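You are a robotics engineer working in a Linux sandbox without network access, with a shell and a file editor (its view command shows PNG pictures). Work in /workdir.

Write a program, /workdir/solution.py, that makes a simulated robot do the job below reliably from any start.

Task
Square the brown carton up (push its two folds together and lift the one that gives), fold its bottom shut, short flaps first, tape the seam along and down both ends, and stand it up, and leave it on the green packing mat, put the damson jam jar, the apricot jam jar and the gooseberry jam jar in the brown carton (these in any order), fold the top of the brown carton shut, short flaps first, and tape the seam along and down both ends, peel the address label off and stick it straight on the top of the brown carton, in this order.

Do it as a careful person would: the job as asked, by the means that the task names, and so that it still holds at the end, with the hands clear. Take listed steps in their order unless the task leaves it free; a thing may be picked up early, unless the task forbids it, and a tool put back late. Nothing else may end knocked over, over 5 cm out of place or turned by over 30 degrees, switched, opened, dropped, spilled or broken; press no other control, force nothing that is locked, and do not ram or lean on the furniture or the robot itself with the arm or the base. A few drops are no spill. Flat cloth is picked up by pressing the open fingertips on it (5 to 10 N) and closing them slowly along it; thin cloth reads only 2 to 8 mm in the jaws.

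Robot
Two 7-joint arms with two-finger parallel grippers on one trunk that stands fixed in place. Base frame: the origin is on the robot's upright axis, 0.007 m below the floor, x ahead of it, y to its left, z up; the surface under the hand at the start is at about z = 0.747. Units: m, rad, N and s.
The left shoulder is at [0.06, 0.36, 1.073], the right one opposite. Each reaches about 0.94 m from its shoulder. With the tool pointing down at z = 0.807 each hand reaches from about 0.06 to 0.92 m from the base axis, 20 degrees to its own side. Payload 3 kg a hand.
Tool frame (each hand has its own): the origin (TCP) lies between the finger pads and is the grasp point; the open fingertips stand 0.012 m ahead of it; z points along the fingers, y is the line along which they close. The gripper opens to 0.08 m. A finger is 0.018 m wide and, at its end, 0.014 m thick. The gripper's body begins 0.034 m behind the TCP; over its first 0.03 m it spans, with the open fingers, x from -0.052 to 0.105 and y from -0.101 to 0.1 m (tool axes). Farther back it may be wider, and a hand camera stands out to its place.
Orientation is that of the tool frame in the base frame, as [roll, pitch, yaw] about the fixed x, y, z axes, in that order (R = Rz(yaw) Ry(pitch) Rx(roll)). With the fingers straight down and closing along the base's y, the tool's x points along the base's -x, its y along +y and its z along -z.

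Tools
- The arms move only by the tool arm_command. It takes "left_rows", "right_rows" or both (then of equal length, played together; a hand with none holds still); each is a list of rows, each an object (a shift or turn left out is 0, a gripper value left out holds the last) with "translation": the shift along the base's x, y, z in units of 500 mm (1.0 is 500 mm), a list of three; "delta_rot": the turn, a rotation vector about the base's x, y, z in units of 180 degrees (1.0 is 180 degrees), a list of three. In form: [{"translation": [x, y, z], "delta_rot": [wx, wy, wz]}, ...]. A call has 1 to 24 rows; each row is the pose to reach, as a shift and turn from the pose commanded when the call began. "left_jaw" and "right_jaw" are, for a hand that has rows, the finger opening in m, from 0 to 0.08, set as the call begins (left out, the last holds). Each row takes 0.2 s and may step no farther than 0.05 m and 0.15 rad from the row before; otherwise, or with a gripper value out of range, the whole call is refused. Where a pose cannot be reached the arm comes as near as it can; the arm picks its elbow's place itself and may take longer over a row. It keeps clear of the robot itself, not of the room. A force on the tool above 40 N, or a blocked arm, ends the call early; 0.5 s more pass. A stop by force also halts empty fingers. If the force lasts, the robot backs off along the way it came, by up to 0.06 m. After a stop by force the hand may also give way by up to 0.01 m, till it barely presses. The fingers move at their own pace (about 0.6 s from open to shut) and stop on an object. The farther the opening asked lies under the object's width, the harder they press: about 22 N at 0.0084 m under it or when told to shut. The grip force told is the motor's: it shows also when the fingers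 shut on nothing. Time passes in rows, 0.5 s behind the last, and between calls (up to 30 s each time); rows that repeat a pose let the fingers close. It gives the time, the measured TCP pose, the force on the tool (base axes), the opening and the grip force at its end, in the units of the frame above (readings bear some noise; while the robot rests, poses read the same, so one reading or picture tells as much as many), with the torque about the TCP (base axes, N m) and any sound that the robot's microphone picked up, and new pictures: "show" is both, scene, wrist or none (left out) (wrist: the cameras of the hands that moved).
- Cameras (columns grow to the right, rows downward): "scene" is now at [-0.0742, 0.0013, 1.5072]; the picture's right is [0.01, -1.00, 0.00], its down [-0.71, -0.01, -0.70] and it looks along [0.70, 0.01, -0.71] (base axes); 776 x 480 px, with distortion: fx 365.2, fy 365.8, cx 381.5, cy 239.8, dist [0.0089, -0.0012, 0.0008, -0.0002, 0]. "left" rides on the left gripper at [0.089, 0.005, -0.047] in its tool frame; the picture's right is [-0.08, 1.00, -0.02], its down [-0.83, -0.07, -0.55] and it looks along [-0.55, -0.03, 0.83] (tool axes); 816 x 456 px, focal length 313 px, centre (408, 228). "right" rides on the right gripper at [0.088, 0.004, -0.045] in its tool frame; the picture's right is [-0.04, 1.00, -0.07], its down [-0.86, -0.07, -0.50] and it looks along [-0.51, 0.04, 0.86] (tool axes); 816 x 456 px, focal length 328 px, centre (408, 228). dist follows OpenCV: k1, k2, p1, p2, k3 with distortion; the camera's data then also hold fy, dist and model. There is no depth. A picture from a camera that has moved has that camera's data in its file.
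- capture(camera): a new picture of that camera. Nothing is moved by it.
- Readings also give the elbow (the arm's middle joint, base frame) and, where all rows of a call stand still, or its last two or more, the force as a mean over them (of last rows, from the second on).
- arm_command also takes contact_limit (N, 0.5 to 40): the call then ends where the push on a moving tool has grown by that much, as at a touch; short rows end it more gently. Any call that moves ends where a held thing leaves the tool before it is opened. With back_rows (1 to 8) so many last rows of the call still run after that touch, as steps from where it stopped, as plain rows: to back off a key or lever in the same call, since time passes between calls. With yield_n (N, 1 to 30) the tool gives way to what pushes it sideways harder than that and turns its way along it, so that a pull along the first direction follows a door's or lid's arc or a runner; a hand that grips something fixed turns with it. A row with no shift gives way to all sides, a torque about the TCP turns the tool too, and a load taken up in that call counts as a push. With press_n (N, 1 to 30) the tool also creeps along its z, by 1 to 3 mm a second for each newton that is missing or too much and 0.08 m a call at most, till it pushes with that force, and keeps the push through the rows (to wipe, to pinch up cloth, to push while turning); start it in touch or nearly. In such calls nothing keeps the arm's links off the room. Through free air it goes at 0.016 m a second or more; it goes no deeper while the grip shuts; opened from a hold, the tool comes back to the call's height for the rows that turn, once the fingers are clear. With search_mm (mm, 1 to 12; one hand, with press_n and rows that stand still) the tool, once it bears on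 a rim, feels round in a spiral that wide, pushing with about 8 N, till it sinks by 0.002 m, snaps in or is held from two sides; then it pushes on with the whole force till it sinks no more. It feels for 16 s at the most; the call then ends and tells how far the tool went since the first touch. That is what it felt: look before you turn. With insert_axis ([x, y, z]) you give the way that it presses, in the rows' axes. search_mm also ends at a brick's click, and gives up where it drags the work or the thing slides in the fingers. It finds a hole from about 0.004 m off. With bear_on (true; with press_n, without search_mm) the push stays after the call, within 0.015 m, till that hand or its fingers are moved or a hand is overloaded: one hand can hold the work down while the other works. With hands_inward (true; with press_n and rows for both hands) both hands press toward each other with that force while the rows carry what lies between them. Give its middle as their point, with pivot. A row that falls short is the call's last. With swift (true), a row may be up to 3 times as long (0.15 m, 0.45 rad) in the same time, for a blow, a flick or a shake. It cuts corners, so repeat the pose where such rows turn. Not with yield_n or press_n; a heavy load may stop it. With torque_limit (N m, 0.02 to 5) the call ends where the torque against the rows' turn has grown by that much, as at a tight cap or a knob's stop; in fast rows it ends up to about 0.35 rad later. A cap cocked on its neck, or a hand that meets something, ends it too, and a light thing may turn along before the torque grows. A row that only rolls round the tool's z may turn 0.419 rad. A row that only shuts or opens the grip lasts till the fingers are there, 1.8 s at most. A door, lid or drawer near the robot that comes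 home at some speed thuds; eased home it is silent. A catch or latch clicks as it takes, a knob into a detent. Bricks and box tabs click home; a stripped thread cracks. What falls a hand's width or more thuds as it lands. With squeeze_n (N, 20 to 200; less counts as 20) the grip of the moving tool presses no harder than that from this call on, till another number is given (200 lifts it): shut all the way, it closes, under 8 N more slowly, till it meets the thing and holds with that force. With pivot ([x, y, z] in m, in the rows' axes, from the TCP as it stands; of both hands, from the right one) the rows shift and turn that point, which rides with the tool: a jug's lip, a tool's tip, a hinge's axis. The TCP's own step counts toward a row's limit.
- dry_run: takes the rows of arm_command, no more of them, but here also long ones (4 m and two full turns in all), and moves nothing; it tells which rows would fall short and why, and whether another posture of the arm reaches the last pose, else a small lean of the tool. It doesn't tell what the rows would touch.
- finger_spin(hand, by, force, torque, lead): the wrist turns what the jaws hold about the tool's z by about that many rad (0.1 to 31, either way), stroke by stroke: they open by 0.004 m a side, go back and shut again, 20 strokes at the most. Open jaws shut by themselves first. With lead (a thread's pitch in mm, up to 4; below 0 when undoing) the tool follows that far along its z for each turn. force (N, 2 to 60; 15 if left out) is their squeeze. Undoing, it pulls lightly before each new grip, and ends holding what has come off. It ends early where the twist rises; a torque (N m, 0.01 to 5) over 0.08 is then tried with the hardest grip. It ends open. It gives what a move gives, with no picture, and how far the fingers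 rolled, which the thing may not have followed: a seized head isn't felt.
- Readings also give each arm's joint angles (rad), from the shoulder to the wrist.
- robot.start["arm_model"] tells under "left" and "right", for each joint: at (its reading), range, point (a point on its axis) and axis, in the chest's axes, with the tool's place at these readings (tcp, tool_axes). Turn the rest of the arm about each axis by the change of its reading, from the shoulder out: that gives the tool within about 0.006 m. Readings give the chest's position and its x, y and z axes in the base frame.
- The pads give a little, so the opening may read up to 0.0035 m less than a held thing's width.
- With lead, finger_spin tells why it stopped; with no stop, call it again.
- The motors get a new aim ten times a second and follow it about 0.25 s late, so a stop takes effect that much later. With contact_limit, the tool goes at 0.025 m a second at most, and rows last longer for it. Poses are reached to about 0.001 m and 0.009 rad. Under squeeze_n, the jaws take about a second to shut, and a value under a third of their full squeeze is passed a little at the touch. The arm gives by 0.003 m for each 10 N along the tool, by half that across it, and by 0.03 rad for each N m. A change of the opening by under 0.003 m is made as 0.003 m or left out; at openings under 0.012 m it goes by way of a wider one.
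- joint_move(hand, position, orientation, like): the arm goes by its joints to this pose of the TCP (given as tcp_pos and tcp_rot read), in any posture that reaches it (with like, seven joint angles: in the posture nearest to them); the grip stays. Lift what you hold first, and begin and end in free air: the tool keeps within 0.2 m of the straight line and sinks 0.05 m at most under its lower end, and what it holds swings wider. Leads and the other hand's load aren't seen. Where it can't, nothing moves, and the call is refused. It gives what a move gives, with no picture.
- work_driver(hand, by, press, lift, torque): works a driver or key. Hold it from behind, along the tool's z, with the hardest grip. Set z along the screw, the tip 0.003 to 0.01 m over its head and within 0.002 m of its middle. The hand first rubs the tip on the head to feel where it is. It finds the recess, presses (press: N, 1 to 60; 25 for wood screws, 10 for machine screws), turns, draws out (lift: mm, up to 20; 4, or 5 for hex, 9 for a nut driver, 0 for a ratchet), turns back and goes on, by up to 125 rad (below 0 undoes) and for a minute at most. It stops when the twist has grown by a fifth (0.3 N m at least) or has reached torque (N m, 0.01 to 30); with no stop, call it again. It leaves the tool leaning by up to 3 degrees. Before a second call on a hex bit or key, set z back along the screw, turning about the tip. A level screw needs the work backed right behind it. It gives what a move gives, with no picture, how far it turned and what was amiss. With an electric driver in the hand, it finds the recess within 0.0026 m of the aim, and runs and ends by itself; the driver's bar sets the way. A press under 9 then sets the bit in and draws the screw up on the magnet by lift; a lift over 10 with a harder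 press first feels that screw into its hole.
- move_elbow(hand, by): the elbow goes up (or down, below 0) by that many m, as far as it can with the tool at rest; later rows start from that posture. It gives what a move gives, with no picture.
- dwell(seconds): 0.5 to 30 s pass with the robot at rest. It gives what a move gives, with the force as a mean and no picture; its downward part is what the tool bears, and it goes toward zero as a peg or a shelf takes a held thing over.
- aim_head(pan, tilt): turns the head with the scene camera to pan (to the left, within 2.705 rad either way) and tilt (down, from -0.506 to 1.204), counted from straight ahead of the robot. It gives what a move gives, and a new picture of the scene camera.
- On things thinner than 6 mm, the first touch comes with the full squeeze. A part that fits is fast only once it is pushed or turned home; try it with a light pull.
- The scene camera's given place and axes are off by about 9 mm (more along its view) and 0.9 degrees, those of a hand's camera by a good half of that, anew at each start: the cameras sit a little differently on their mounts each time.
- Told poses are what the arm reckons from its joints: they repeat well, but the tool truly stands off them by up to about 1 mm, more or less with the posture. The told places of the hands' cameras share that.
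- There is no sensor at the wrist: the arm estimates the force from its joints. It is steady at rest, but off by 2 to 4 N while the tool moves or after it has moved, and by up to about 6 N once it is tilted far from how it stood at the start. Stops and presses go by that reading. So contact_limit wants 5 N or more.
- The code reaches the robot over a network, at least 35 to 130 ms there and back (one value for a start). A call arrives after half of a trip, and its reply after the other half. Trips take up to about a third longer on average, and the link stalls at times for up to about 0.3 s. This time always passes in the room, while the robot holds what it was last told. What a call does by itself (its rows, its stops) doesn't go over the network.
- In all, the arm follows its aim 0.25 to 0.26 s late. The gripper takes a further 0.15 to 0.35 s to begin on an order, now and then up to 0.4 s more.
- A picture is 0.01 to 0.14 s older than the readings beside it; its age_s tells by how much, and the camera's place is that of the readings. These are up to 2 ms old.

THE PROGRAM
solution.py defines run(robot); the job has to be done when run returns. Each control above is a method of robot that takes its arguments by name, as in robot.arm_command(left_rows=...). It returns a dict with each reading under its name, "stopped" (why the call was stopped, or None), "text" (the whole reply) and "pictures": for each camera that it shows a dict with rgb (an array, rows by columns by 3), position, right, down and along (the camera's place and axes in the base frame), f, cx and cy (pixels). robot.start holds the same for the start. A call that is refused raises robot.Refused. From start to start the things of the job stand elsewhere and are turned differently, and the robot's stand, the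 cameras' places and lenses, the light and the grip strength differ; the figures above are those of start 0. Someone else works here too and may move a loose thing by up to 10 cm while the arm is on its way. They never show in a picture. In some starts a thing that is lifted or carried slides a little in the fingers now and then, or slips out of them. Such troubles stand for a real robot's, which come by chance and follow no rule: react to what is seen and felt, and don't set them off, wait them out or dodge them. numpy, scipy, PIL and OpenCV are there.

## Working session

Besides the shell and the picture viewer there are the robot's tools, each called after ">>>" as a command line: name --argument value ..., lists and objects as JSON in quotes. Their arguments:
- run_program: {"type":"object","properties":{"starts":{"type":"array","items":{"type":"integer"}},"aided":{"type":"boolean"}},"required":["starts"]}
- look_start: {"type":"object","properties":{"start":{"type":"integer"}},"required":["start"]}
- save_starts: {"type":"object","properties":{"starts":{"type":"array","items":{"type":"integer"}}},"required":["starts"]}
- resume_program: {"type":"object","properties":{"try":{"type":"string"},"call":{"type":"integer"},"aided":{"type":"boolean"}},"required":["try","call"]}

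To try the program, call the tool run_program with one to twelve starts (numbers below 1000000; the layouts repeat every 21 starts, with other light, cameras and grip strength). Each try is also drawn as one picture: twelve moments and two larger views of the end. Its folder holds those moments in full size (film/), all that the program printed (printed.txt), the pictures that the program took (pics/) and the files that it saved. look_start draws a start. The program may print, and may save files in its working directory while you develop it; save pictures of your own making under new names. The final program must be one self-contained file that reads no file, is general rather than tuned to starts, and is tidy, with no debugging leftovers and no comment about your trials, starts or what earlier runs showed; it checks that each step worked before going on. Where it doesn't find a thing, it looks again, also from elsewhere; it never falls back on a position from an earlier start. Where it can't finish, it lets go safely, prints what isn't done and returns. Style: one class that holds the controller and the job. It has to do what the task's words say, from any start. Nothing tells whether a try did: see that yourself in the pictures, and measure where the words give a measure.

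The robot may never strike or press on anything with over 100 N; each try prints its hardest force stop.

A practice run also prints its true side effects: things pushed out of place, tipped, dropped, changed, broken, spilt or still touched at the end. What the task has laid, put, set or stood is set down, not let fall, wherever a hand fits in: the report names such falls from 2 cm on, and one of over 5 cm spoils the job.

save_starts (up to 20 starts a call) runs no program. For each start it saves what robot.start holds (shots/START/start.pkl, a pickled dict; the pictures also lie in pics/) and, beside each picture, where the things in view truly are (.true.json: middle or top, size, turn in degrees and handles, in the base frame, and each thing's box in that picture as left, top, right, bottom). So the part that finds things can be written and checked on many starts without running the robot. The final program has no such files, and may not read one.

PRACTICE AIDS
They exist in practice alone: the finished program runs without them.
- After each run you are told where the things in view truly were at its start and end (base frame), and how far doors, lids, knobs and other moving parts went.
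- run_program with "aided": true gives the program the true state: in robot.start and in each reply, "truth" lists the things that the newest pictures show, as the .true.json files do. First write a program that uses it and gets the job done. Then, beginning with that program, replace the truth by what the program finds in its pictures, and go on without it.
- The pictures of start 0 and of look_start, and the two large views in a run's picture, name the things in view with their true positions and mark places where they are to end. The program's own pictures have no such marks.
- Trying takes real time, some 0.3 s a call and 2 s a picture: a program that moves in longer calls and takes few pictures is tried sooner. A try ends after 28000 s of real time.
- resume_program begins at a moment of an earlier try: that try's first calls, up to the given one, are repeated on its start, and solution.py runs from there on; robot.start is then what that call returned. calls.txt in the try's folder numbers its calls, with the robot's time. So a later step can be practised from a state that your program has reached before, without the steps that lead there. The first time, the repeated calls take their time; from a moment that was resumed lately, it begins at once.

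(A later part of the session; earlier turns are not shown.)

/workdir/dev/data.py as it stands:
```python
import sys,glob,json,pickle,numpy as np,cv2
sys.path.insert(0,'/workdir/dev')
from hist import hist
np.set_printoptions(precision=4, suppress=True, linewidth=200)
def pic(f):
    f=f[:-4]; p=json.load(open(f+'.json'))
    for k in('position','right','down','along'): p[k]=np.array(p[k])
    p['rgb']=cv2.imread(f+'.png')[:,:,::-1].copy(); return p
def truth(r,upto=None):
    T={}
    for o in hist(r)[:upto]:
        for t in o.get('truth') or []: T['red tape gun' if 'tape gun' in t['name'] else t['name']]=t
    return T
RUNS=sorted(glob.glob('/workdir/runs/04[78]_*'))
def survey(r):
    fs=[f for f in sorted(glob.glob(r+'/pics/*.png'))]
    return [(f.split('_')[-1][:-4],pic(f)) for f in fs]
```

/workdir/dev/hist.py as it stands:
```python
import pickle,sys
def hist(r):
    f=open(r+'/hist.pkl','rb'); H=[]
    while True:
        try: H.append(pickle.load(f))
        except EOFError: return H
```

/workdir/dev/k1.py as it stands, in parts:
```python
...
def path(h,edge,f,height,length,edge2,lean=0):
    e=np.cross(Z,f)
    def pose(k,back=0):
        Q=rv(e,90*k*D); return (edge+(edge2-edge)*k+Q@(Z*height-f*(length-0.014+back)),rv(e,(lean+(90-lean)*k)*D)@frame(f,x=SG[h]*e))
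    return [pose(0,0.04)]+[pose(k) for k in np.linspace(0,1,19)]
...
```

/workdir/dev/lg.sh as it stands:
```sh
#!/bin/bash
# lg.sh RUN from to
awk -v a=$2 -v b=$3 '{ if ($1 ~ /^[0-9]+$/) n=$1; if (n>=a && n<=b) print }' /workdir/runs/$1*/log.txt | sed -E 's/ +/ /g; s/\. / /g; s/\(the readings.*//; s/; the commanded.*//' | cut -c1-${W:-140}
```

View /workdir/pics/m.png

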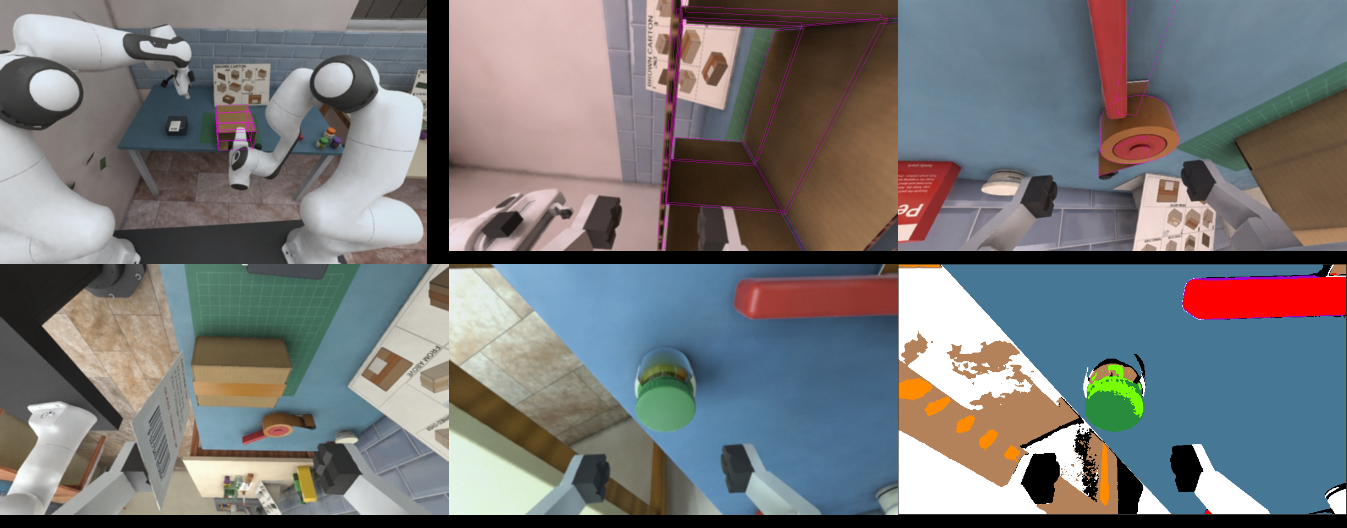

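```bash
cd /workdir/dev && export OMP_NUM_THREADS=1; cat > t_dab.py <<'EOF'
from ld import *
for p in sys.argv[1:]:
  for d in sorted(glob.glob('/workdir/runs/'+p)):
    H=hist(d); out=''; k=0
    for a,o in zip(H,H[1:]):
        if o['call']=='capture': continue
        h=o['text'].partition('heard:')[2].partition('\n')[0]
        if o['who'].startswith('grip<grasp') and 0.018<o['right_grip_width']<0.026: out+='\n  %d G%.0f '%(o['n'],o['right_gripper_force'])
        if 'press_on' in o['who']:
            dx=o['right_tcp_pos'][0]-a['right_tcp_pos'][0]; far=o['right_tcp_pos'][0]>0.65
            out+=('|' if (dx>0.0055 if far else dx<-0.0055) else 'R%.0f'%o['right_wrist_force'][0] if 'rip' in h else '.')+('S' if 'snap' in h else '')
            if o['right_grip_width']>0.0233: out+='w'
        elif 'lay_tape' in o['who']: out+='r'*h.count('rip')+'S'*h.count('snap')+('(%.0f)'%o['right_wrist_force'][2] if h.count('rip')>1 else '')+('W' if o['right_grip_width']>0.0233 else '')
    print(os.path.basename(d),out)
EOF
python3 t_dab.py '059*'; ./lg.sh 059_start69 528 548; grep -h slip ../runs/059*/log.txt | tr -s ' \n' ' '
```

```text
059_start64 
  194 G42 |..R6|...R7....R5|rrrr(2)rrr(4)r.R-1|.R-3|..R-6|S
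  505 G42 |..R6|...R7|...R7|rrrr(3)rrr(3)r..R-4|..R-2|...R-5|S
059_start65 
059_start66 
  197 G23 |..R4|...R3|...R4|rrrr(4)rrrr(3)r.R-2|..R-7|..R-6|S
  481 G23 |......|.......|.......|.......w|w.w.w.w.w.w.w.w|w.w.w.w.w.w.wR-4w|wSWW
  575 G22 |..R4|...R4|...R4|rrrr(3)rrrrr(6)r.R-6|.R-7|.R-5|S
059_start67 
  194 G39 |..R3....R1|...R2|rrrr(0)rrr(3)r..R-8|..R-5|..R-6|S
  472 G38 |..R4|...R3|...R5|rrrr(-1)rrr(0)r..R-6|..R-6|.R-2|S
059_start69 
  209 G26 |..R5|....R7|....R6|rrrr(4)rrrrr(4)r.R-4|.R-4|.R-3|S
  462 G26 |..R6|...R5|...R5|rrrr(6)rrrrr(6)r.R-5|.R-5|.R-3|S
059_start70 
  246 G35 |..R5|...R4|.R-1.rrrr(-3)rrrr(2)r..R-4|..R-6|..R-5|S
  512 G35 |..R3|...R3|...R4|rrrr(4)rrrr(6)r.R-5|.R-5|.R-4|S
059_start72 
  196 G34 |..R5|....R5|....R5|rrrr(3)rrrr(7)r.R-7|..R-9|..R-8|S
059_start73 
  196 G44 |..R6|...R5|...R4|rrrr(4)rrr(2)r..R-6|..R-8|..R-9|S
  475 G44 |..R4|.......|..R1.rrrr(2)rrrrr(6)r.R-5|.R-4|.R-5|S
  550 G44 |..R2|...R3|..R2.rrrr(3)rrrrr(4)r..R-10|..R-13|.R-5|S
528 == inspect upright [ 0.68 -0.075 0.791] yaw -2.5 ang 89.9 [89 90 88 90 90 90 90 90.] match 0.89
 TRUE err [-0 -0.8 0.5] rpy [ 0 0 177.7] ang 89.9 [nan nan 90 90 90 90 90 90.]
 cover 1.0
528 #### STEP 8 stick the label on
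529 t831 swing<hover:254 L[0.629 0.218 0.953] F[1 2 0] w0.0796 
530 t832 hover<home_in:1273 L[0.639 0.217 0.903] F[2 1 0] w0.0396 
531 t833 wait<look:206 L[0.639 0.217 0.903] F[2 1 0] w0.0396 R[ 0.66 -0.315 1.082] F[-1 0 0] w0.0800 
 homed label [0.698 0.215 0.817] -5.6 0.85 [([0.698, 0.215, 0.816], -95.0)]
534 t835 peel_label<act:1277 L[0.617 0.219 0.843] F[3 1 1] w0.0396 
535 t837 peel_label<act:1278 L[0.66 0.216 0.826] F[3 1 0] w0.0396 
536 t838 grip<peel_label:198 L[0.658 0.216 0.826] F[-3 3 0] w0.0118 
537 t839 grip<peel_label:198 L[0.66 0.215 0.829] F[0 1 6] w0.0004 
538 t845 peel_label<act:1281 L[0.674 0.214 0.896] F[1 1 0] w0.0004 
539 t847 peel_label<act:1281 L[0.679 0.214 0.922] F[2 2 1] w0.0004 
540 t852 lay_label<act:1285 L[ 0.682 -0.043 0.941] F[2 1 0] w0.0004 
541 t853 lay_label<act:1285 L[ 0.681 -0.042 0.925] F[1 1 0] w0.0004 
542 t857 lay_label<act:1287 L[ 0.654 -0.041 0.871] F[2 1 2] w0.0004 
543 t858 grip<lay_label:198 L[ 0.653 -0.042 0.871] F[1 1 0] w0.0204 
544 t861 lay_label<act:1289 L[ 0.634 -0.041 0.9 ] F[ 0 1 -1] w0.0204 
545 t864 lay_label<act:1290 L[ 0.633 -0.041 1.01 ] F[ 1 -1 -1] w0.0204 
546 t866 swing<stand_by:254 L[0.659 0.165 1.081] F[0 0 0] w0.0204 
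547 t867 swing<stand_by:254 R[ 0.66 -0.315 1.082] F[-1 0 -1] w0.0800 
548 t868 inspect<inspect:678 L[0.66 0.165 1.081] F[0 1 0] w0.0800 R[ 0.66 -0.315 1.082] F[-1 -1 -1] w0.0800 
 slip [ 0. 0. -0.005] slip [-0.002 0. -0.01 ] slip [0.001 0. 0.006] slip [ 0.001 0.001 -0.19 ] slip [ 0.001 -0. 0.006] slip [-0. 0.001 -0. ] slip [-0.001 0.001 -0.001] slip [-0.001 0.002 -0.013] slip [ 0.001 0.002 -0.006] slip [-0. 0.001 -0.006] slip [-0. 0.001 -0.002] slip [ 0.001 0. -0.002] slip [ 0. -0. 0.001] slip [0.001 0. 0.003] slip [-0.001 -0. -0.001] 
```

```bash
cd /workdir; wc -l src/*.py; ls; ls dev
```

```text
  137 src/a_head.py
  139 src/b_move.py
  348 src/c_see.py
  716 src/d_job.py
 1340 total
__pycache__
dev
pics
runs
shots
solution.py
src
start0
__pycache__
_a.py
_e.py
a_head0.py
b_see0.py
build.py
c_see_round.py
cal.pkl
core.py
data.py
e1.py
e2.py
e3.py
e4.py
e5.py
e6.py
e7.py
e8.py
e9.py
ed.py
go.sh
hist.py
k1.py
k2.py
kin2.py
lay.pkl
lay.py
ld.py
lg.sh
lib0.py
lib1.py
mock.py
mont.py
mq.py
off.py
plot.py
prim.py
see.sh
sum.sh
sur
t_box.py
t_dab.py
t_flap.py
t_j2.py
t_j3.py
t_j4.py
t_jar.py
t_sur.py
track.py
v1.py
v2.py
v3.py
v4.py
v5.py
v6.py
v7.py
vt.py
wrap.py
x1.py
x2.py
x3.py
```

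```bash
cd /workdir; cat src/a_head.py src/b_move.py
```

```text
"""Erects a flat carton, packs three jam jars into it, tapes it shut and labels it."""
from functools import partial
from types import SimpleNamespace

import cv2
import numpy as np
from scipy.spatial.transform import Rotation

X, Y, Z = np.eye(3)
DEG = np.pi / 180
SIDE = {'left': 1, 'right': -1}
SHOULDER = np.array([0.06, -0.36, 1.073])  # the right one; the left arm is its mirror image
JOINT_LOW = np.array([-2.86, -1.728, -2.86, 0.105, -2.86, -0.576, -3.648])
JOINT_HIGH = np.array([2.86, 1.728, 2.86, 3.037, 2.86, 3.124, 2.077])

# Colours as (log red/green, log green/blue), and the RGB weights that set a colour off from its surroundings.
HUES = {'card': (0.21, 0.32), 'mat': (-0.47, 0.22), 'table': (-0.19, -0.14), 'white': (0.02, 0.04),
        'red': (0.8, 0.05), 'orange': (0.5, 0.6), 'purple': (0.28, -0.42), 'lime': (-0.45, 0.56)}
KINDS = list(HUES) + ['black', 'unseen']
TINTS = {'card': (1, -0.6, -0.4), 'mat': (0, 1, -1), 'white': (0.2, 0.2, 0.6),
         'orange': (1, 0, -1), 'purple': (0.6, -1, 0.4), 'lime': (0, 1, -1)}
LIDS = {'purple': 'damson', 'orange': 'apricot', 'lime': 'gooseberry'}

# The carton's inner measures, and how far its flaps' creases lie from its middle.
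LENGTH, WIDTH, BOARD, FLAP = 0.2, 0.14, 0.0036, 0.0717
LONG_RIM, SHORT_RIM, LID = 0.048, 0.0443, 0.05
END, FLANK = (LENGTH + BOARD) / 2, (WIDTH + BOARD) / 2
BOTTOM, TOP, LONG, SHORT = 0, 1, slice(0, 4, 2), slice(1, 4, 2)
# For each stance: the carton's axes (lengthwise, across, toward its top) and the height of its 'place'.
STANCES = {'lying': (np.array([Y, Z, X]).T, 0), 'inverted': (np.array([X, -Y, -Z]).T, 0.119),
           'on end': (np.array([-Z, -Y, -X]).T, 0.1036), 'on its side': (np.array([-Y, Z, -X]).T, 0.0736),
           'upright': (np.eye(3), LID)}

MAT, LABEL = (0.3, 0.38, 0), (0.088, 0.059, 0)
TABLE = (-0.22, 0.4), (-0.68, 0.68)  # how far it reaches from the mat's middle
JAR, FEEDER = 0.063, 0.075  # heights
LEG = np.array([0.012, 0.026, 0.043])  # how far down the carton's ends the tape is pressed on
# The tape gun's axes: from its handle to its roller, to the roll's side, off its side plate; origin under the roll.
ROLLER, HANDLE = np.array([0.1064, -0.061, 0.029]), np.array([-0.0706, -0.027, 0.029])


def but(*kinds):
    return [kind for kind in KINDS if kind not in (*kinds, 'unseen')]


def vec(*values):
    return np.array(values, float)


def unit(v):
    return v / np.linalg.norm(v)


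def turn(axis, angle):
    return Rotation.from_rotvec(unit(axis) * angle).as_matrix()


def heading(angle):
    return vec(np.cos(angle), np.sin(angle), 0)


def wrap(angle, period=2 * np.pi):
    return (angle + period / 2) % period - period / 2


def grid(xs, ys, zs):
    return np.array([(x, y, z) for x in xs for y in ys for z in zs], float)


def patch(length, width, count=5):
    return grid(*[np.linspace(-0.5, 0.5, count) * size for size in (length, width)], [0])


def border(length, width):
    points = patch(1, 1, 7)
    return points[abs(points).max(1) > 0.49] * (length, width, 0)


def ring(radius, heights, count=20):
    return np.array([radius * heading(2 * np.pi * i / count) + z * Z for i in range(count) for z in heights])


def posed(thing, points):
    """Points of a thing's own frame in the base frame."""
    return thing['place'] + np.asarray(points) @ turn(Z, thing['yaw']).T


def clearance(points, thing, *areas):
    """How far points lie outside rectangles (x range, y range) of a thing's frame, seen from above."""
    local = ((points - thing['place']) @ turn(Z, thing['yaw']))[:, None, :2]
    outside = np.maximum(np.array(areas)[..., 0] - local, local - np.array(areas)[..., 1])
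    return (np.linalg.norm(np.maximum(outside, 0), axis=2) + np.minimum(outside.max(2), 0)).min(1)


def pick(image, pixels):
    where = np.float32(pixels).reshape(len(pixels), -1, 2)
    values = cv2.remap(image, where, None, cv2.INTER_LINEAR, borderValue=(np.nan,) * 3)
    return values.reshape(pixels.shape[:-1] + image.shape[2:])


def frame(fingers, camera):
    """Tool axes from the way that the fingers point and the side on which the camera sits."""
    across = unit(np.cross(fingers, camera))
    return np.column_stack([np.cross(across, unit(fingers)), across, unit(fingers)])


def leaning(out, tilt, camera=None):
    """Tool axes with the fingers down and the wrist leaning toward out by tilt degrees."""
    return frame(-Z * np.cos(tilt * DEG) - out * np.sin(tilt * DEG), out if camera is None else camera)


def tip(point, axes, x=0.0, y=0.0):
    """The tool pose that puts a point of the fingertips' plane on the given point."""
    return point - axes @ vec(x, y, 0.012), axes


def moved(pose, shift):
    return pose[0] + shift, pose[1]


class Packer:
    """The robot's controller and the packing job.

    A move that does not go as planned raises InterruptedError, and its step is tried again.
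    A step that cannot be done raises RuntimeError.
    """

    def __init__(self, robot):
        self.robot = robot
        self.reply = robot.start
        self.aim = {hand: self.pose(hand) for hand in SIDE}
        self.trim = {camera: np.zeros(6) for camera in ('scene', *SIDE)}
        self.cast = {camera: np.zeros(2) for camera in self.trim}
        self.table = 0.74
        self.felt = {}
        self.jars, self.spots = {}, {}
        self.box = self.mat = self.gun = self.label = self.overview = self.bay = self.bench = self.shots = None

    # ------------------------------------------------------------------ moving

    def pose(self, hand):
        return vec(*self.reply[hand + '_tcp_pos']), Rotation.from_euler('xyz', self.reply[hand + '_tcp_rot']).as_matrix()

    def force(self, hand):
        return vec(*self.reply[hand + '_wrist_force'])

    def heard(self, sound):
        return sound in self.reply['text'].partition('heard:')[2].partition('\n')[0]

    def glide(self, ways, step=0.04, swivel=0.13, jaw=None, **options):
        """Takes the hands through their lists of poses together; step and swivel are the most for one row."""
        paths = {hand: [self.aim[hand]] for hand in ways}
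        for goals in zip(*ways.values()):
            legs = [(path, *path[-1], *self.change(path[-1], goal)) for path, goal in zip(paths.values(), goals)]
            count = int(max(max(np.linalg.norm(shift) / step, np.linalg.norm(twist) / swivel)
                            for *_, shift, twist in legs) * 0.999) + 1
            for path, place, axes, shift, twist in legs:
                path += [(place + k * shift, Rotation.from_rotvec(k * twist).as_matrix() @ axes)
                         for k in np.arange(1, count + 1) / count]
        if jaw is not None:
            options.update({hand + '_jaw': jaw for hand in ways})
        for first in range(1, max(map(len, paths.values())), 24):
            for hand, path in paths.items():
                changes = [self.change(self.aim[hand], pose) for pose in path[first:first + 24]]
                options[hand + '_rows'] = [{'translation': (shift / 0.5).tolist(), 'delta_rot': (twist / np.pi).tolist()}
                                           for shift, twist in changes]
            self.order(self.robot.arm_command, {hand: path[:first + 24][-1] for hand, path in paths.items()}, options)

    @staticmethod
    def change(start, goal):
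        return goal[0] - start[0], Rotation.from_matrix(goal[1] @ start[1].T).as_rotvec()

    def order(self, control, goals, arguments):
        """Runs one control and keeps track of the poses that the robot was last told."""
        try:
            self.reply = control(**arguments)
        except self.robot.Refused as refusal:
            raise InterruptedError(f'refused: {refusal}') from None
        self.aim.update(goals)
        if self.reply['stopped']:
            self.aim.update({hand: self.pose(hand) for hand in SIDE})
            raise InterruptedError(self.reply['stopped'])
        short = [hand for hand in goals if f'{hand} hand out of reach' in self.reply['text']]
        self.aim.update({hand: self.pose(hand) for hand in short})
        if any(np.linalg.norm(self.aim[hand][0] - goals[hand][0]) > 0.03 for hand in short):
            raise InterruptedError('out of reach')

    def move(self, hand, *poses, **options):
        self.glide({hand: poses}, **options)

    def move_both(self, pose_of, *stages, **options):
        self.glide({hand: [pose_of(hand, *stage) for stage in stages] for hand in SIDE}, **options)

    def shift(self, hand, *shifts, **options):
        self.move(hand, *[moved(self.aim[hand], shift) for shift in shifts], **options)

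    def grip(self, hand, jaw, squeeze=200):
        self.shift(hand, 0 * Z, jaw=jaw, squeeze_n=squeeze)
        return self.reply[hand + '_grip_width']

    def grasp(self, hand, least, most):
        if not least < self.grip(hand, 0) < most:
            raise InterruptedError('the fingers missed')

    def wait(self, seconds):
        self.reply = self.robot.dwell(seconds=seconds)

    def touch(self, hand, depth):
        """Lowers the hand bit by bit till it presses on something; tells how far it went down."""
        height, idle = self.aim[hand][0][2], self.force(hand)[2]
        for _ in range(int(depth / 0.0015)):
            self.shift(hand, -0.0015 * Z)
            if self.force(hand)[2] - idle > 6:
                return height - self.pose(hand)[0][2]
        raise InterruptedError('nothing to touch')

    @staticmethod
    def posture(hand, place, axes):
        """Joint angles for a tool pose, with the elbow high and the joints far from their stops; None if too far."""
        def between(a, b, axis):
            return np.arctan2((np.cross(a, b) * axis).sum(1), (a * b).sum(1))

        mirror = vec(1, -SIDE[hand], 1)
        x, z = axes[:, 0] * mirror, axes[:, 2] * mirror
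        q7 = np.tile(np.linspace(JOINT_LOW[6], JOINT_HIGH[6], 230), 2)
        crank = np.outer(np.sin(q7), np.cross(z, x)) - np.outer(np.cos(q7), x)
        wrist = place * mirror - 0.207 * z - 0.088 * crank - SHOULDER
        with np.errstate(invalid='ignore', divide='ignore'):
            q4 = 0.467 + np.arccos(((wrist ** 2).sum(1) - 0.3266 ** 2 - 0.3928 ** 2) / (2 * 0.3266 * 0.3928))
            cos, sin = np.cos(q4)[:, None], np.sin(q4)[:, None]
            along, aside = 0.384 + 0.316 * cos + 0.0825 * sin, 0.0825 * (cos - 1) - 0.316 * sin
            a, b = wrist @ z, (wrist * crank).sum(1)
            q6 = wrap(np.arctan2(b, a) + np.repeat([1, -1], 230) * np.arccos(along[:, 0] / np.hypot(a, b)))
            forearm = np.outer(np.cos(q6), z) + crank * np.sin(q6)[:, None]
            under = (wrist - forearm * along) / aside
            hinge, upper = np.cross(forearm, under), forearm * cos - under * sin
            sign = np.sign((np.cross(Z, upper) * hinge).sum(1))
            q1 = np.arctan2(sign * upper[:, 1], sign * upper[:, 0])
            q3 = between(np.column_stack([-np.sin(q1), np.cos(q1), 0 * q1]), hinge, upper)
            q5 = between(hinge, np.cross(crank, z), forearm)
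            angles = np.column_stack([q1, sign * np.arccos(upper[:, 2]), q3, q4, q5, q6, q7])
            margin = np.minimum(angles - JOINT_LOW, JOINT_HIGH - angles).min(1)
        elbow = wrist - 0.384 * forearm + 0.0825 * under
        merit = np.where(margin > 0, elbow[:, 2] + 0.5 * np.minimum(margin, 0.5) - 0.03 * abs(q5), -np.inf)
        return angles[merit.argmax()].tolist() if (margin > 0).any() else None

    def swing(self, hand, pose):
        """Goes through free air to a pose by the joints, and so into a good posture."""
        like = self.posture(hand, *pose)
        arguments = dict(hand=hand, position=pose[0].tolist(), like=like,
                         orientation=Rotation.from_matrix(pose[1]).as_euler('xyz').tolist())
        for _ in range(3 if like else 0):
            try:
                return self.order(self.robot.joint_move, {hand: pose}, arguments)
            except InterruptedError as trouble:
                if not str(trouble).startswith('refused'):
                    raise
        return self.move(hand, pose)

    def stand_by(self, *hands, aside=0.0):
        """Brings the hands high up beside the carton, from where their cameras see all of it."""
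        middle = np.clip(self.panels(self.box).mean((0, 1)), (0.62, -0.25, 0), (0.72, 0.1, 0))
        for hand in hands or SIDE:
            out = SIDE[hand] * Y
            self.swing(hand, (middle + 0.24 * out + vec(-0.02 - aside, 0, self.table + 0.34 + aside), leaning(out, 15)))

    def let_go(self):
        """Eases the fingers open and draws the hands out and up."""
        for hand in SIDE:
            place, axes = self.aim[hand]
            back = place - 0.02 * axes[:, 2]
            try:
                self.grip(hand, min(self.reply[hand + '_grip_width'] + 0.014, 0.08))
                self.move(hand, (back, axes), (vec(*back[:2], max(back[2], self.table + 0.28)), axes), step=0.015)
            except InterruptedError:
                continue
```

```bash
cd /workdir; cat src/c_see.py
```

```text
    # ------------------------------------------------------------------ seeing

    def look(self, *cameras):
        self.wait(0.5)
        return [self.develop(name, self.robot.capture(camera=name)['pictures'][name]) for name in cameras]

    def develop(self, camera, picture):
        axes = np.column_stack([picture[name] for name in ('right', 'down', 'along')])
        shot = SimpleNamespace(camera=camera, rgb=cv2.GaussianBlur(np.asarray(picture['rgb'], np.float32), (0, 0), 0.8),
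                               place=vec(*picture['position']), axes=Rotation.from_matrix(axes).as_matrix(),
                               focal=vec(picture['f'], picture.get('fy', picture['f'])), dist=picture.get('dist'),
                               centre=vec(picture['cx'], picture['cy']) - 0.5)
        self.sort_colours(shot)
        return shot

    def sort_colours(self, shot):
        """Notes the hue and the kind of colour of each pixel."""
        shot.hue = -np.diff(np.log(shot.rgb + 4)) - np.float32(self.cast[shot.camera])
        shot.kind = np.int8(np.argmin([((shot.hue - np.float32(hue)) ** 2).sum(-1) for hue in HUES.values()], axis=0))
        light = shot.rgb.max(-1) / np.median(shot.rgb.max(-1))
        for name, least in (('white', 0.8), ('table', 0.55)):
            shot.kind[(shot.kind == KINDS.index(name)) & (light < least)] = KINDS.index('black')
        shot.kind[(shot.kind == KINDS.index('orange')) & (shot.rgb[..., 0] < 90)] = KINDS.index('card')
        shot.kind[[0, -1]] = shot.kind[:, [0, -1]] = KINDS.index('unseen')

    def balance(self, shots):
        """Learns each camera's colour cast from the flat carton."""
        points = self.panels(self.box).mean(1)
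        for camera in self.cast:
            hues = [self.sample(shot, shot.hue, points) for shot in shots if shot.camera == camera]
            self.cast[camera] += np.nan_to_num(np.nanmedian(hues, (0, 1)) - HUES['card'])
        for shot in shots:
            self.sort_colours(shot)

    def project(self, shot, points, trim=None):
        """Where points of the base frame lie in a picture. The trim corrects the camera's told mounting."""
        trim = self.trim[shot.camera] if trim is None else trim
        local = (points - shot.place - shot.axes @ trim[:3]) @ (shot.axes @ cv2.Rodrigues(trim[3:])[0])
        flat = np.clip(local[..., :2] / np.maximum(local[..., 2:], 1e-3), -8, 8)
        if shot.dist is not None:
            k1, k2, p1, p2, k3 = shot.dist
            r2 = np.minimum((flat ** 2).sum(-1, keepdims=True), 3)
            skew = vec(p2, p1)
            flat = flat * (1 + r2 * (k1 + r2 * (k2 + r2 * k3)) + 2 * (flat @ skew)[..., None]) + r2 * skew
        return flat * shot.focal + shot.centre

    def sample(self, shot, image, points):
        """What an image of this shot holds at points of the base frame; nan outside of it."""
        return pick(image, self.project(shot, points))

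    @staticmethod
    def shows(shot, pixels, kinds):
        """Whether these pixels have one of these kinds of colour."""
        rows, columns = shot.kind.shape
        u, v = np.moveaxis((pixels + 0.5).astype(int), -1, 0)
        return np.array([name in kinds for name in KINDS])[shot.kind[v.clip(0, rows - 1), u.clip(0, columns - 1)]]

    def share(self, shots, points, kinds):
        """The share of the points that the pictures show in these kinds of colour."""
        hits, seen = 0, 0.1
        for shot in shots:
            pixels = self.project(shot, points)
            hits = hits + self.shows(shot, pixels, kinds).mean(-1)
            seen = seen + self.shows(shot, pixels, but()).mean(-1)
        return hits / np.maximum(seen, len(shots) / 3)

    def agreement(self, shots, marks, places, yaw=0.0):
        """How well all marks (points, kinds of colour) agree with the pictures at each of the places."""
        return np.prod([self.share(shots, places[:, None] + points @ turn(Z, yaw).T, kinds) for points, kinds in marks], axis=0)

    def search(self, shots, marks, places, yaws):
        scores = np.array([self.agreement(shots, marks, places, yaw) for yaw in yaws])
        i, j = np.unravel_index(scores.argmax(), scores.shape)
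        return {'place': places[j].copy(), 'yaw': yaws[i], 'score': scores[i, j]}

    def edges(self, shot, solids, kinds, reach, trim=None):
        """Pairs points on the joint outline of convex solids with colour edges up to reach pixels away."""
        pixels = self.project(shot, np.vstack(solids), trim)
        covered = np.zeros(shot.kind.shape, np.uint8)
        samples, first = [], 0
        for solid in solids:
            hull = first + cv2.convexHull(np.float32(pixels[first:first + len(solid)]), returnPoints=False).ravel()
            first += len(solid)
            cv2.fillConvexPoly(covered, np.int32(pixels[hull] * 16), 1, shift=4)
            for a, b in zip(hull, np.roll(hull, -1)):
                count = min(int(np.linalg.norm(pixels[b] - pixels[a]) / 5 + 0.7), 80)
                samples += [(a, b, (k + 0.5) / count) for k in range(count)]
        a, b, share = np.reshape(samples, (-1, 3)).T
        a, b = a.astype(int), b.astype(int)
        blend = np.eye(first)[a] * (1 - share[:, None]) + np.eye(first)[b] * share[:, None]
        spots = self.project(shot, blend @ np.vstack(solids), trim)
        normals = (pixels[b] - pixels[a]) @ np.array([[0, -1], [1, 0]])
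        normals /= np.linalg.norm(normals, axis=1, keepdims=True)
        beyond = spots + 2.5 * normals
        keep = ~self.shows(shot, beyond, ['unseen'])
        keep[keep] = covered[tuple((beyond[keep] + 0.5).astype(int).T[::-1])] == 0
        blend, spots, normals = blend[keep], spots[keep], normals[keep]
        if not keep.any():
            return blend, spots, normals, 0
        reach = round(reach * max(1, 0.3 / np.linalg.norm(np.vstack(solids).mean(0) - shot.place)))
        steps = np.arange(-reach - 1.5, reach + 1.6, 0.5)
        lines = np.float32(spots[:, None] + steps[:, None] * normals[:, None])
        profile = cv2.remap(shot.rgb, lines[..., 0], lines[..., 1], cv2.INTER_CUBIC)
        fall = profile[:, :-4] - profile[:, 4:]
        fall = fall @ vec(*TINTS[kinds[0]]) if kinds else abs(fall).max(2)
        lines, across = lines[:, 3:-3], 3 * normals[:, None]
        before, here, after = fall[:, :-2], fall[:, 1:-1], fall[:, 2:]
        crest = (here > before) & (here >= after) & (here > 4)
        if kinds:
            crest &= self.shows(shot, lines - across, kinds) & ~self.shows(shot, lines + across, [*kinds, 'unseen'])
        found = np.flatnonzero(crest.any(1))
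        best = found, (here * crest / (1 + (steps[3:-3] / reach) ** 2))[found].argmax(1)
        shift = 0.25 * (after - before)[best] / (2 * here - before - after)[best]
        return blend[found], lines[best] + shift[:, None] * normals[found], normals[found], len(spots)

    def fit(self, shots, shape, guess, slack, reaches=(20, 12, 6, 4, 3, 3)):
        """Adjusts the entries of a guess that slack names till the shape's outlines lie on the pictures' edges.

        The shape maps such a state to (solids, kinds of colour) pairs. The result's 'match' is the share of the
        outline that lies on an edge.
        """
        spread = np.concatenate([np.ravel(value) for value in slack.values()])
        ends = np.cumsum([np.size(value) for value in slack.values()])
        free = np.eye(len(spread))[spread > 0]

        def state(x):
            changes = np.split(x @ free * spread, ends[:-1])
            return {**guess, **{name: guess[name] + change.reshape(np.shape(guess[name]))
                                for name, change in zip(slack, changes)}}

        def misses(x):
            now = state(x)
            corners = [np.vstack(solids) for solids, _ in shape(now)]
            return np.concatenate([((self.project(shot, blend @ corners[part], now.get(shot.camera)) - spots)
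                                    * normals).sum(1) for shot, part, blend, spots, normals, _ in pairs])

        x = np.zeros(len(free))
        for reach in reaches:
            at = state(x)
            pairs = [(shot, part, *self.edges(shot, solids, kinds, reach, at.get(shot.camera)))
                     for part, (solids, kinds) in enumerate(shape(at)) for shot in shots]
            miss = misses(x)
            slope = np.column_stack([(misses(x + 1e-3 * e) - miss) / 1e-3 for e in np.eye(len(x))])
            step = np.zeros(len(x))
            for scale in np.geomspace(reach, reach / 6, 6):
                weight = 1 / (1 + ((miss + slope @ step) / scale) ** 2) / 4
                step = -np.linalg.solve(slope.T * weight @ slope + np.eye(len(x)), slope.T * weight @ miss + x)
            x = x + step
        return {**state(x), 'match': (abs(misses(x)) < 1.2).sum() / max(sum(pair[-1] for pair in pairs), 1)}

    def panels(self, box):
        """The corners of the carton's four walls and eight flaps."""
        slant = vec(-np.cos(box['angle']), np.sin(box['angle']), 0)
        solids = []
        for wall, (along, span, other, rim) in enumerate([(X, LENGTH, -WIDTH * slant, LONG_RIM),
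                                                          (slant, WIDTH, LENGTH * X, SHORT_RIM),
                                                          (-X, LENGTH, WIDTH * slant, LONG_RIM),
                                                          (-slant, WIDTH, -LENGTH * X, SHORT_RIM)]):
            out = np.cross(along, Z)
            middle = (other + BOARD * out) / 2
            slab = grid((-0.5, 0.5), (-0.5, 0.5), (0, 1))
            solids.append(middle - rim * Z + slab @ np.array([(span + 0.0024) * along, BOARD * out, 2 * rim * Z]))
            for end, fold in zip((-Z, Z), box['flaps'][:, wall]):
                cos, sin = np.cos(fold), np.sin(fold)
                solids.append(middle + rim * end + slab @ np.array(
                    [(span - 0.005) * along, BOARD * (cos * out + sin * end), FLAP * (cos * end - sin * out)]))
        solids = np.array(solids)
        if box['stance'] == 'lying':
            solids += WIDTH / 2 * slant + BOARD * Y
        return posed(box, solids @ STANCES[box['stance']][0].T)

    def carton_shape(self, box):
        return [(self.panels(box), ('card', 'orange'))]

    def gun_shape(self, gun):
        web = np.array([(x, y, z) for x, y in ((0.047, 0.028), (0.115, -0.054)) for z in (0.005, 0.053)])
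        solids = ring(0.0537, (0.0055, 0.054), 28), grid((-0.188, -0.06), (-0.037, -0.017), (0.0146, 0.0437)), web
        return [([posed(gun, solid) for solid in solids], ('orange', 'red', 'card'))]

    def sheet_shape(self, size, kind):
        return lambda sheet: [([posed(sheet, grid((-0.5, 0.5), (-0.5, 0.5), [0]) * size)], (kind,))]

    def table_top(self, step, height=0.0, near=None, span=0.13):
        """Places over the table: all that are within reach, or those around a given one."""
        if near is None:
            return grid(np.arange(0.45, 1.0, step), np.arange(-0.85, 0.65, step), [self.table + height])
        offsets = np.arange(-span, span + step / 2, step)
        return grid(near[0] + offsets, near[1] + offsets, [self.table + height])

    def locate(self, shots, marks, height, step, yaws=(0,), near=None, avoid=()):
        """A coarse search for marks, and a finer one around its result."""
        places = self.table_top(step, height, near)
        if self.mat:
            places = places[clearance(places, self.mat, TABLE) < 0]
        for thing in avoid:
            places = places[np.linalg.norm(places - thing['place'], axis=1) > 0.05]
        found = self.search(shots, marks, places, yaws)
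        yaws = found['yaw'] + np.ptp(yaws) / len(yaws) * np.linspace(-0.8, 0.8, min(len(yaws), 5))
        return self.search(shots, marks, self.table_top(step / 3, height, found['place'], step), yaws)

    def calibrate(self, doubt):
        """Corrects the cameras' mountings till all survey pictures agree on the flat carton's outline."""
        shots, box = self.overview
        mounting = vec(0.003, 0.003, 0.009, 0.006, 0.006, 0.006)
        guess = {**box, **self.trim, 'place': vec(*box['place'][:2], self.table)}
        slack = dict(place=vec(0.02, 0.02, doubt), yaw=0.1, scene=2 * mounting, left=mounting, right=mounting)
        box = self.fit(shots, self.carton_shape, guess, slack, (24, 16, 10, 6, 4, 3, 3))
        trim = {camera: box.pop(camera) for camera in self.trim}
        if box['match'] < 0.45:
            return None
        self.overview, self.trim, self.table = (shots, box), trim, box['place'][2]
        return box

    def find_flat_carton(self, shots):
        marks = [(patch(0.21, 0.31), ['card']), (border(0.27, 0.375), but('card'))]
        found = self.locate(shots[:5], marks, 0.005, 0.03, np.arange(-90, 90, 12) * DEG)
        for yaw in (found['yaw'], wrap(found['yaw'] + np.pi)):
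            self.overview = shots, dict(place=found['place'] + WIDTH / 2 * heading(yaw + np.pi / 2), yaw=yaw,
                                      angle=2 * DEG, flaps=np.zeros((2, 4)), stance='lying')
            box = self.calibrate(0.01)
            if box is None:
                return None
            # The slot between the upper layer's flaps tells the carton's bottom from its top.
            if self.shade(shots, box, -0.04) > self.shade(shots, box, -0.1):
                return box
        return None

    def shade(self, shots, box, offset):
        """How much darker than the card beside it a line across the flat carton's flaps is."""
        points = posed(box, grid((-0.1, -0.085, -0.07, 0.07, 0.085, 0.1), offset + vec(-0.01, 0, 0.01), [0.01]))
        return np.nansum([(self.sample(shot, shot.rgb, points)[:, 0].reshape(-1, 3) @ vec(1, -2, 1)).clip(-40, 40)
                          for shot in shots])

    def card_map(self, shot):
        """How much each fourth pixel speaks for the carton; brown counts in full only in front of the table."""
        kind = shot.kind[::4, ::4]
        v, u = np.indices(kind.shape).reshape(2, -1)
        rays = np.column_stack([(4 * np.column_stack([u, v]) - shot.centre) / shot.focal, 1 + 0 * u]) @ shot.axes.T
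        ground = shot.place + rays * (self.table - shot.place[2]) / np.minimum(rays[:, 2:], -0.01)
        on_table = clearance(ground, self.mat, ((-0.2, 0.15), (-0.35, 0.35))).reshape(kind.shape) < 0
        worth = vec(*[{'card': 1, 'orange': 1, 'mat': -2, 'table': -2}.get(name, -0.2) for name in KINDS])[kind]
        return np.minimum(worth, 0.1 + on_table) * (4 * np.linalg.norm(self.mat['place'] - shot.place) / shot.focal[0]) ** 2

    def cover(self, shots, maps, box):
        solids, total = self.panels(box), 0
        for shot, worth in zip(shots, maps):
            mask = np.zeros(worth.shape, np.uint8)
            for corners in self.project(shot, solids):
                cv2.fillConvexPoly(mask, cv2.convexHull(np.int32(corners * 4)), 1, shift=4)
            total += worth[mask > 0].sum()
        return 3000 * total

    def rims(self, shots, end, box):
        """How well the pictures bear out the visible rims of the flaps at one end of the carton."""
        corners = self.panels(box).reshape(12, 2, 2, 2, 3).mean(2)
        origins = corners[:, 0, 0]
        sides = corners[:, (1, 0), (0, 1)] - origins[:, None]
        normals = np.cross(sides[:, 0], sides[:, 1])[:, None]
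        to_panel = np.linalg.inv(np.hstack([sides, normals / np.linalg.norm(normals, axis=2, keepdims=True)]))
        stretches = np.linspace([(0, 0.3), (1, 0.3), (0.05, 1), (0.35, 1), (0.65, 1)],
                                [(0, 0.95), (1, 0.95), (0.35, 1), (0.65, 1), (0.95, 1)], 8, axis=1).reshape(-1, 2)
        points = (origins[:, None] + stretches @ sides)[1 + end::3].reshape(-1, 3)
        faces = (origins[:, None] + grid((0.15, 0.5, 0.85), (0.5, 0.8), [0])[:, :2] @ sides)[1 + end::3]
        local, total = (points - origins[:, None]) @ to_panel, 0
        for shot in shots:
            eye = (shot.place - origins[:, None]) @ to_panel
            crossing = local + (eye - local) * (local[..., 2:] / (local - eye + 1e-9)[..., 2:])
            hidden = ((local[..., 2] * np.sign(eye[..., 2]) < -0.003) & (abs(crossing[..., :2] - 0.5) < 0.52).all(2)).any(0)
            pixels = self.project(shot, points).reshape(-1, 8, 2)
            across = (pixels[:, -1] - pixels[:, 0]) @ np.array([[0, -1], [1, 0]])
            length = np.linalg.norm(across, axis=1) + 1e-9
            width = np.linspace(-1, 1, 7) * max(2, 0.004 * shot.focal[0] / np.linalg.norm(box['place'] - shot.place))
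            strips = pixels[:, :, None] + width[:, None] * (across / length[:, None])[:, None, None]
            contrast = np.ptp(np.log(pick(shot.rgb, strips).mean(1) + 20), axis=1).max(1)
            weight = (1 - hidden.reshape(-1, 8).mean(1)) * np.minimum(length / 20, np.tile((0.3, 0.3, 1, 1, 1), 4))
            total += np.nansum(weight * (np.tanh(contrast / 0.25) - 0.5))
            total -= 0.4 * self.shows(shot, self.project(shot, faces), but('card', 'orange')).sum()
        return total

    @staticmethod
    def tune(box, dials, merit):
        """Tries the notches of each dial (entry, notch, count to either side) in turn, and keeps the best."""
        for name, notch, count in dials:
            trials = {k: {**box, name: box[name] + k * notch} for k in range(-count, count + 1)}
            sound = [k for k, trial in trials.items() if trial['angle'] > 0 and abs(trial['flaps']).max() < 1.9]
            box = trials[max([0, *sound], key=lambda k: merit(trials[k]) - min(0.1 * abs(k), 0.5))]
        return box

    def find_carton(self, shots, box, loose=None):
        """Finds the carton from a guess: by the area that it covers, then by its edges.

        Loose names what else may be far from the guess: the 'angle' between its walls, or the flaps of BOTTOM or TOP.
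        """
        cover = partial(self.cover, shots, [self.card_map(shot) for shot in shots])
        dials = [('place', 0.02 * X), ('place', 0.02 * Y), ('yaw', 0.12)] + [('angle', 0.3)] * (loose == 'angle')
        box = self.tune(box, [(name, size * notch, 5) for size in (1, 1, 0.4, 0.2) for name, notch in dials], cover)
        slack = dict(place=vec(0.01, 0.01, 0), yaw=0.1, angle=min(0.1, box['angle'] / 4), flaps=np.full((2, 4), 0.02))
        if loose in (BOTTOM, TOP):
            box = self.fit(shots, self.carton_shape, box, slack, (12, 8, 5))
            dials = [('flaps', 0.07 * one, 50) for one in np.eye(8).reshape(2, 4, 2, 4)[loose]]
            box = self.tune(box, 2 * dials, partial(self.rims, shots, loose))
        box = self.fit(shots, self.carton_shape, box, slack, (12, 8, 5, 4, 3, 3))
        return {**box, 'score': cover(box) * box['match']}

    def find_mat(self, shots):
        marks = [(border(0.27, 0.35), ['mat']), (border(0.27, 0.35), ['mat', 'card']),
                 (border(0.33, 0.41), but('mat'))]
        found = self.locate(shots[:5], marks, 0, 0.024, np.arange(-40, 41, 8) * DEG)
        mat = self.fit(shots, self.sheet_shape(MAT, 'mat'), found, dict(place=vec(0.01, 0.01, 0), yaw=0.1), (12, 6, 3))
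        return mat if mat['match'] > 0.15 else None

    def find_gun(self, shots, near=None):
        handle = grid(np.linspace(-0.175, -0.075, 5), [-0.027], [0.04])
        marks = [(ring(0.02, [0.054], 4), ['red']), (ring(0.045, [0.05], 6), ['orange']), (handle, ['red']),
                 (grid((-0.17, -0.12), (-0.08, 0.03), [0.02]), but('red'))]
        found = self.locate(shots[:5], marks, 0, 0.021, np.arange(-180, 180, 10) * DEG, near)
        gun = self.fit(shots, self.gun_shape, found, dict(place=vec(0.01, 0.01, 0), yaw=0.1), (10, 6, 4, 3, 3))
        return gun if gun['match'] > 0.3 else None

    def find_jar(self, shots, kind, near=None):
        """The middle of the top of the lid of this colour. Glare may whiten the top, but not the lid's side."""
        def lid(kinds, jar):
            return [([jar['place'] + ring(0.0215, (0, -jar['skirt']))], kinds)]

        def refine(place):
            slack = dict(place=vec(0.01, 0.01, 0.002), skirt=0.01)
            guess = {'place': vec(*place[:2], self.table + JAR), 'skirt': 0.016}
            rough = self.fit(shots, partial(lid, [kind]), guess, slack, (8, 5, 3, 2))
            jar = self.fit(shots, partial(lid, []), rough, slack, (8, 5, 3, 2))
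            return {**jar, 'score': self.agreement(shots, marks, jar['place'][None])[0] * rough['match'] * jar['match'] ** 2}

        marks = [(ring(0.0195, [-0.005, -0.013], 12), [kind]), (ring(0.014, [0], 6), but('table', 'black')),
                 (ring(0.038, [0], 12), but(kind, 'red'))]
        likely = []
        for _ in range(3):
            likely.append(refine(self.locate(shots, marks, JAR, 0.009, near=near, avoid=likely)['place']))
        jar = max(likely if near is None else [*likely, refine(near)], key=lambda jar: jar['score'])
        return jar if jar['score'] > 0.035 else None

    def find_label(self, shots, near=None):
        rim = grid((-0.01, 0.03, 0.06, 0.09), (-0.045, 0.045), [0])
        marks = [(patch(0.07, 0.044, 3), ['white']), (np.vstack([rim, 0.06 * X, 0.09 * X]), ['black']),
                 (border(0.2, 0.2) + 0.04 * X, but('black'))]
        found = self.locate(shots, marks, FEEDER, 0.021, np.arange(-90, 91, 15) * DEG, near)
        slack = dict(place=vec(0.01, 0.01, 0.001), yaw=0.1)
        label = self.fit(shots, self.sheet_shape(LABEL, 'white'), found, slack, (10, 6, 4, 3, 3))
        return label if label['match'] > 0.3 else None
```

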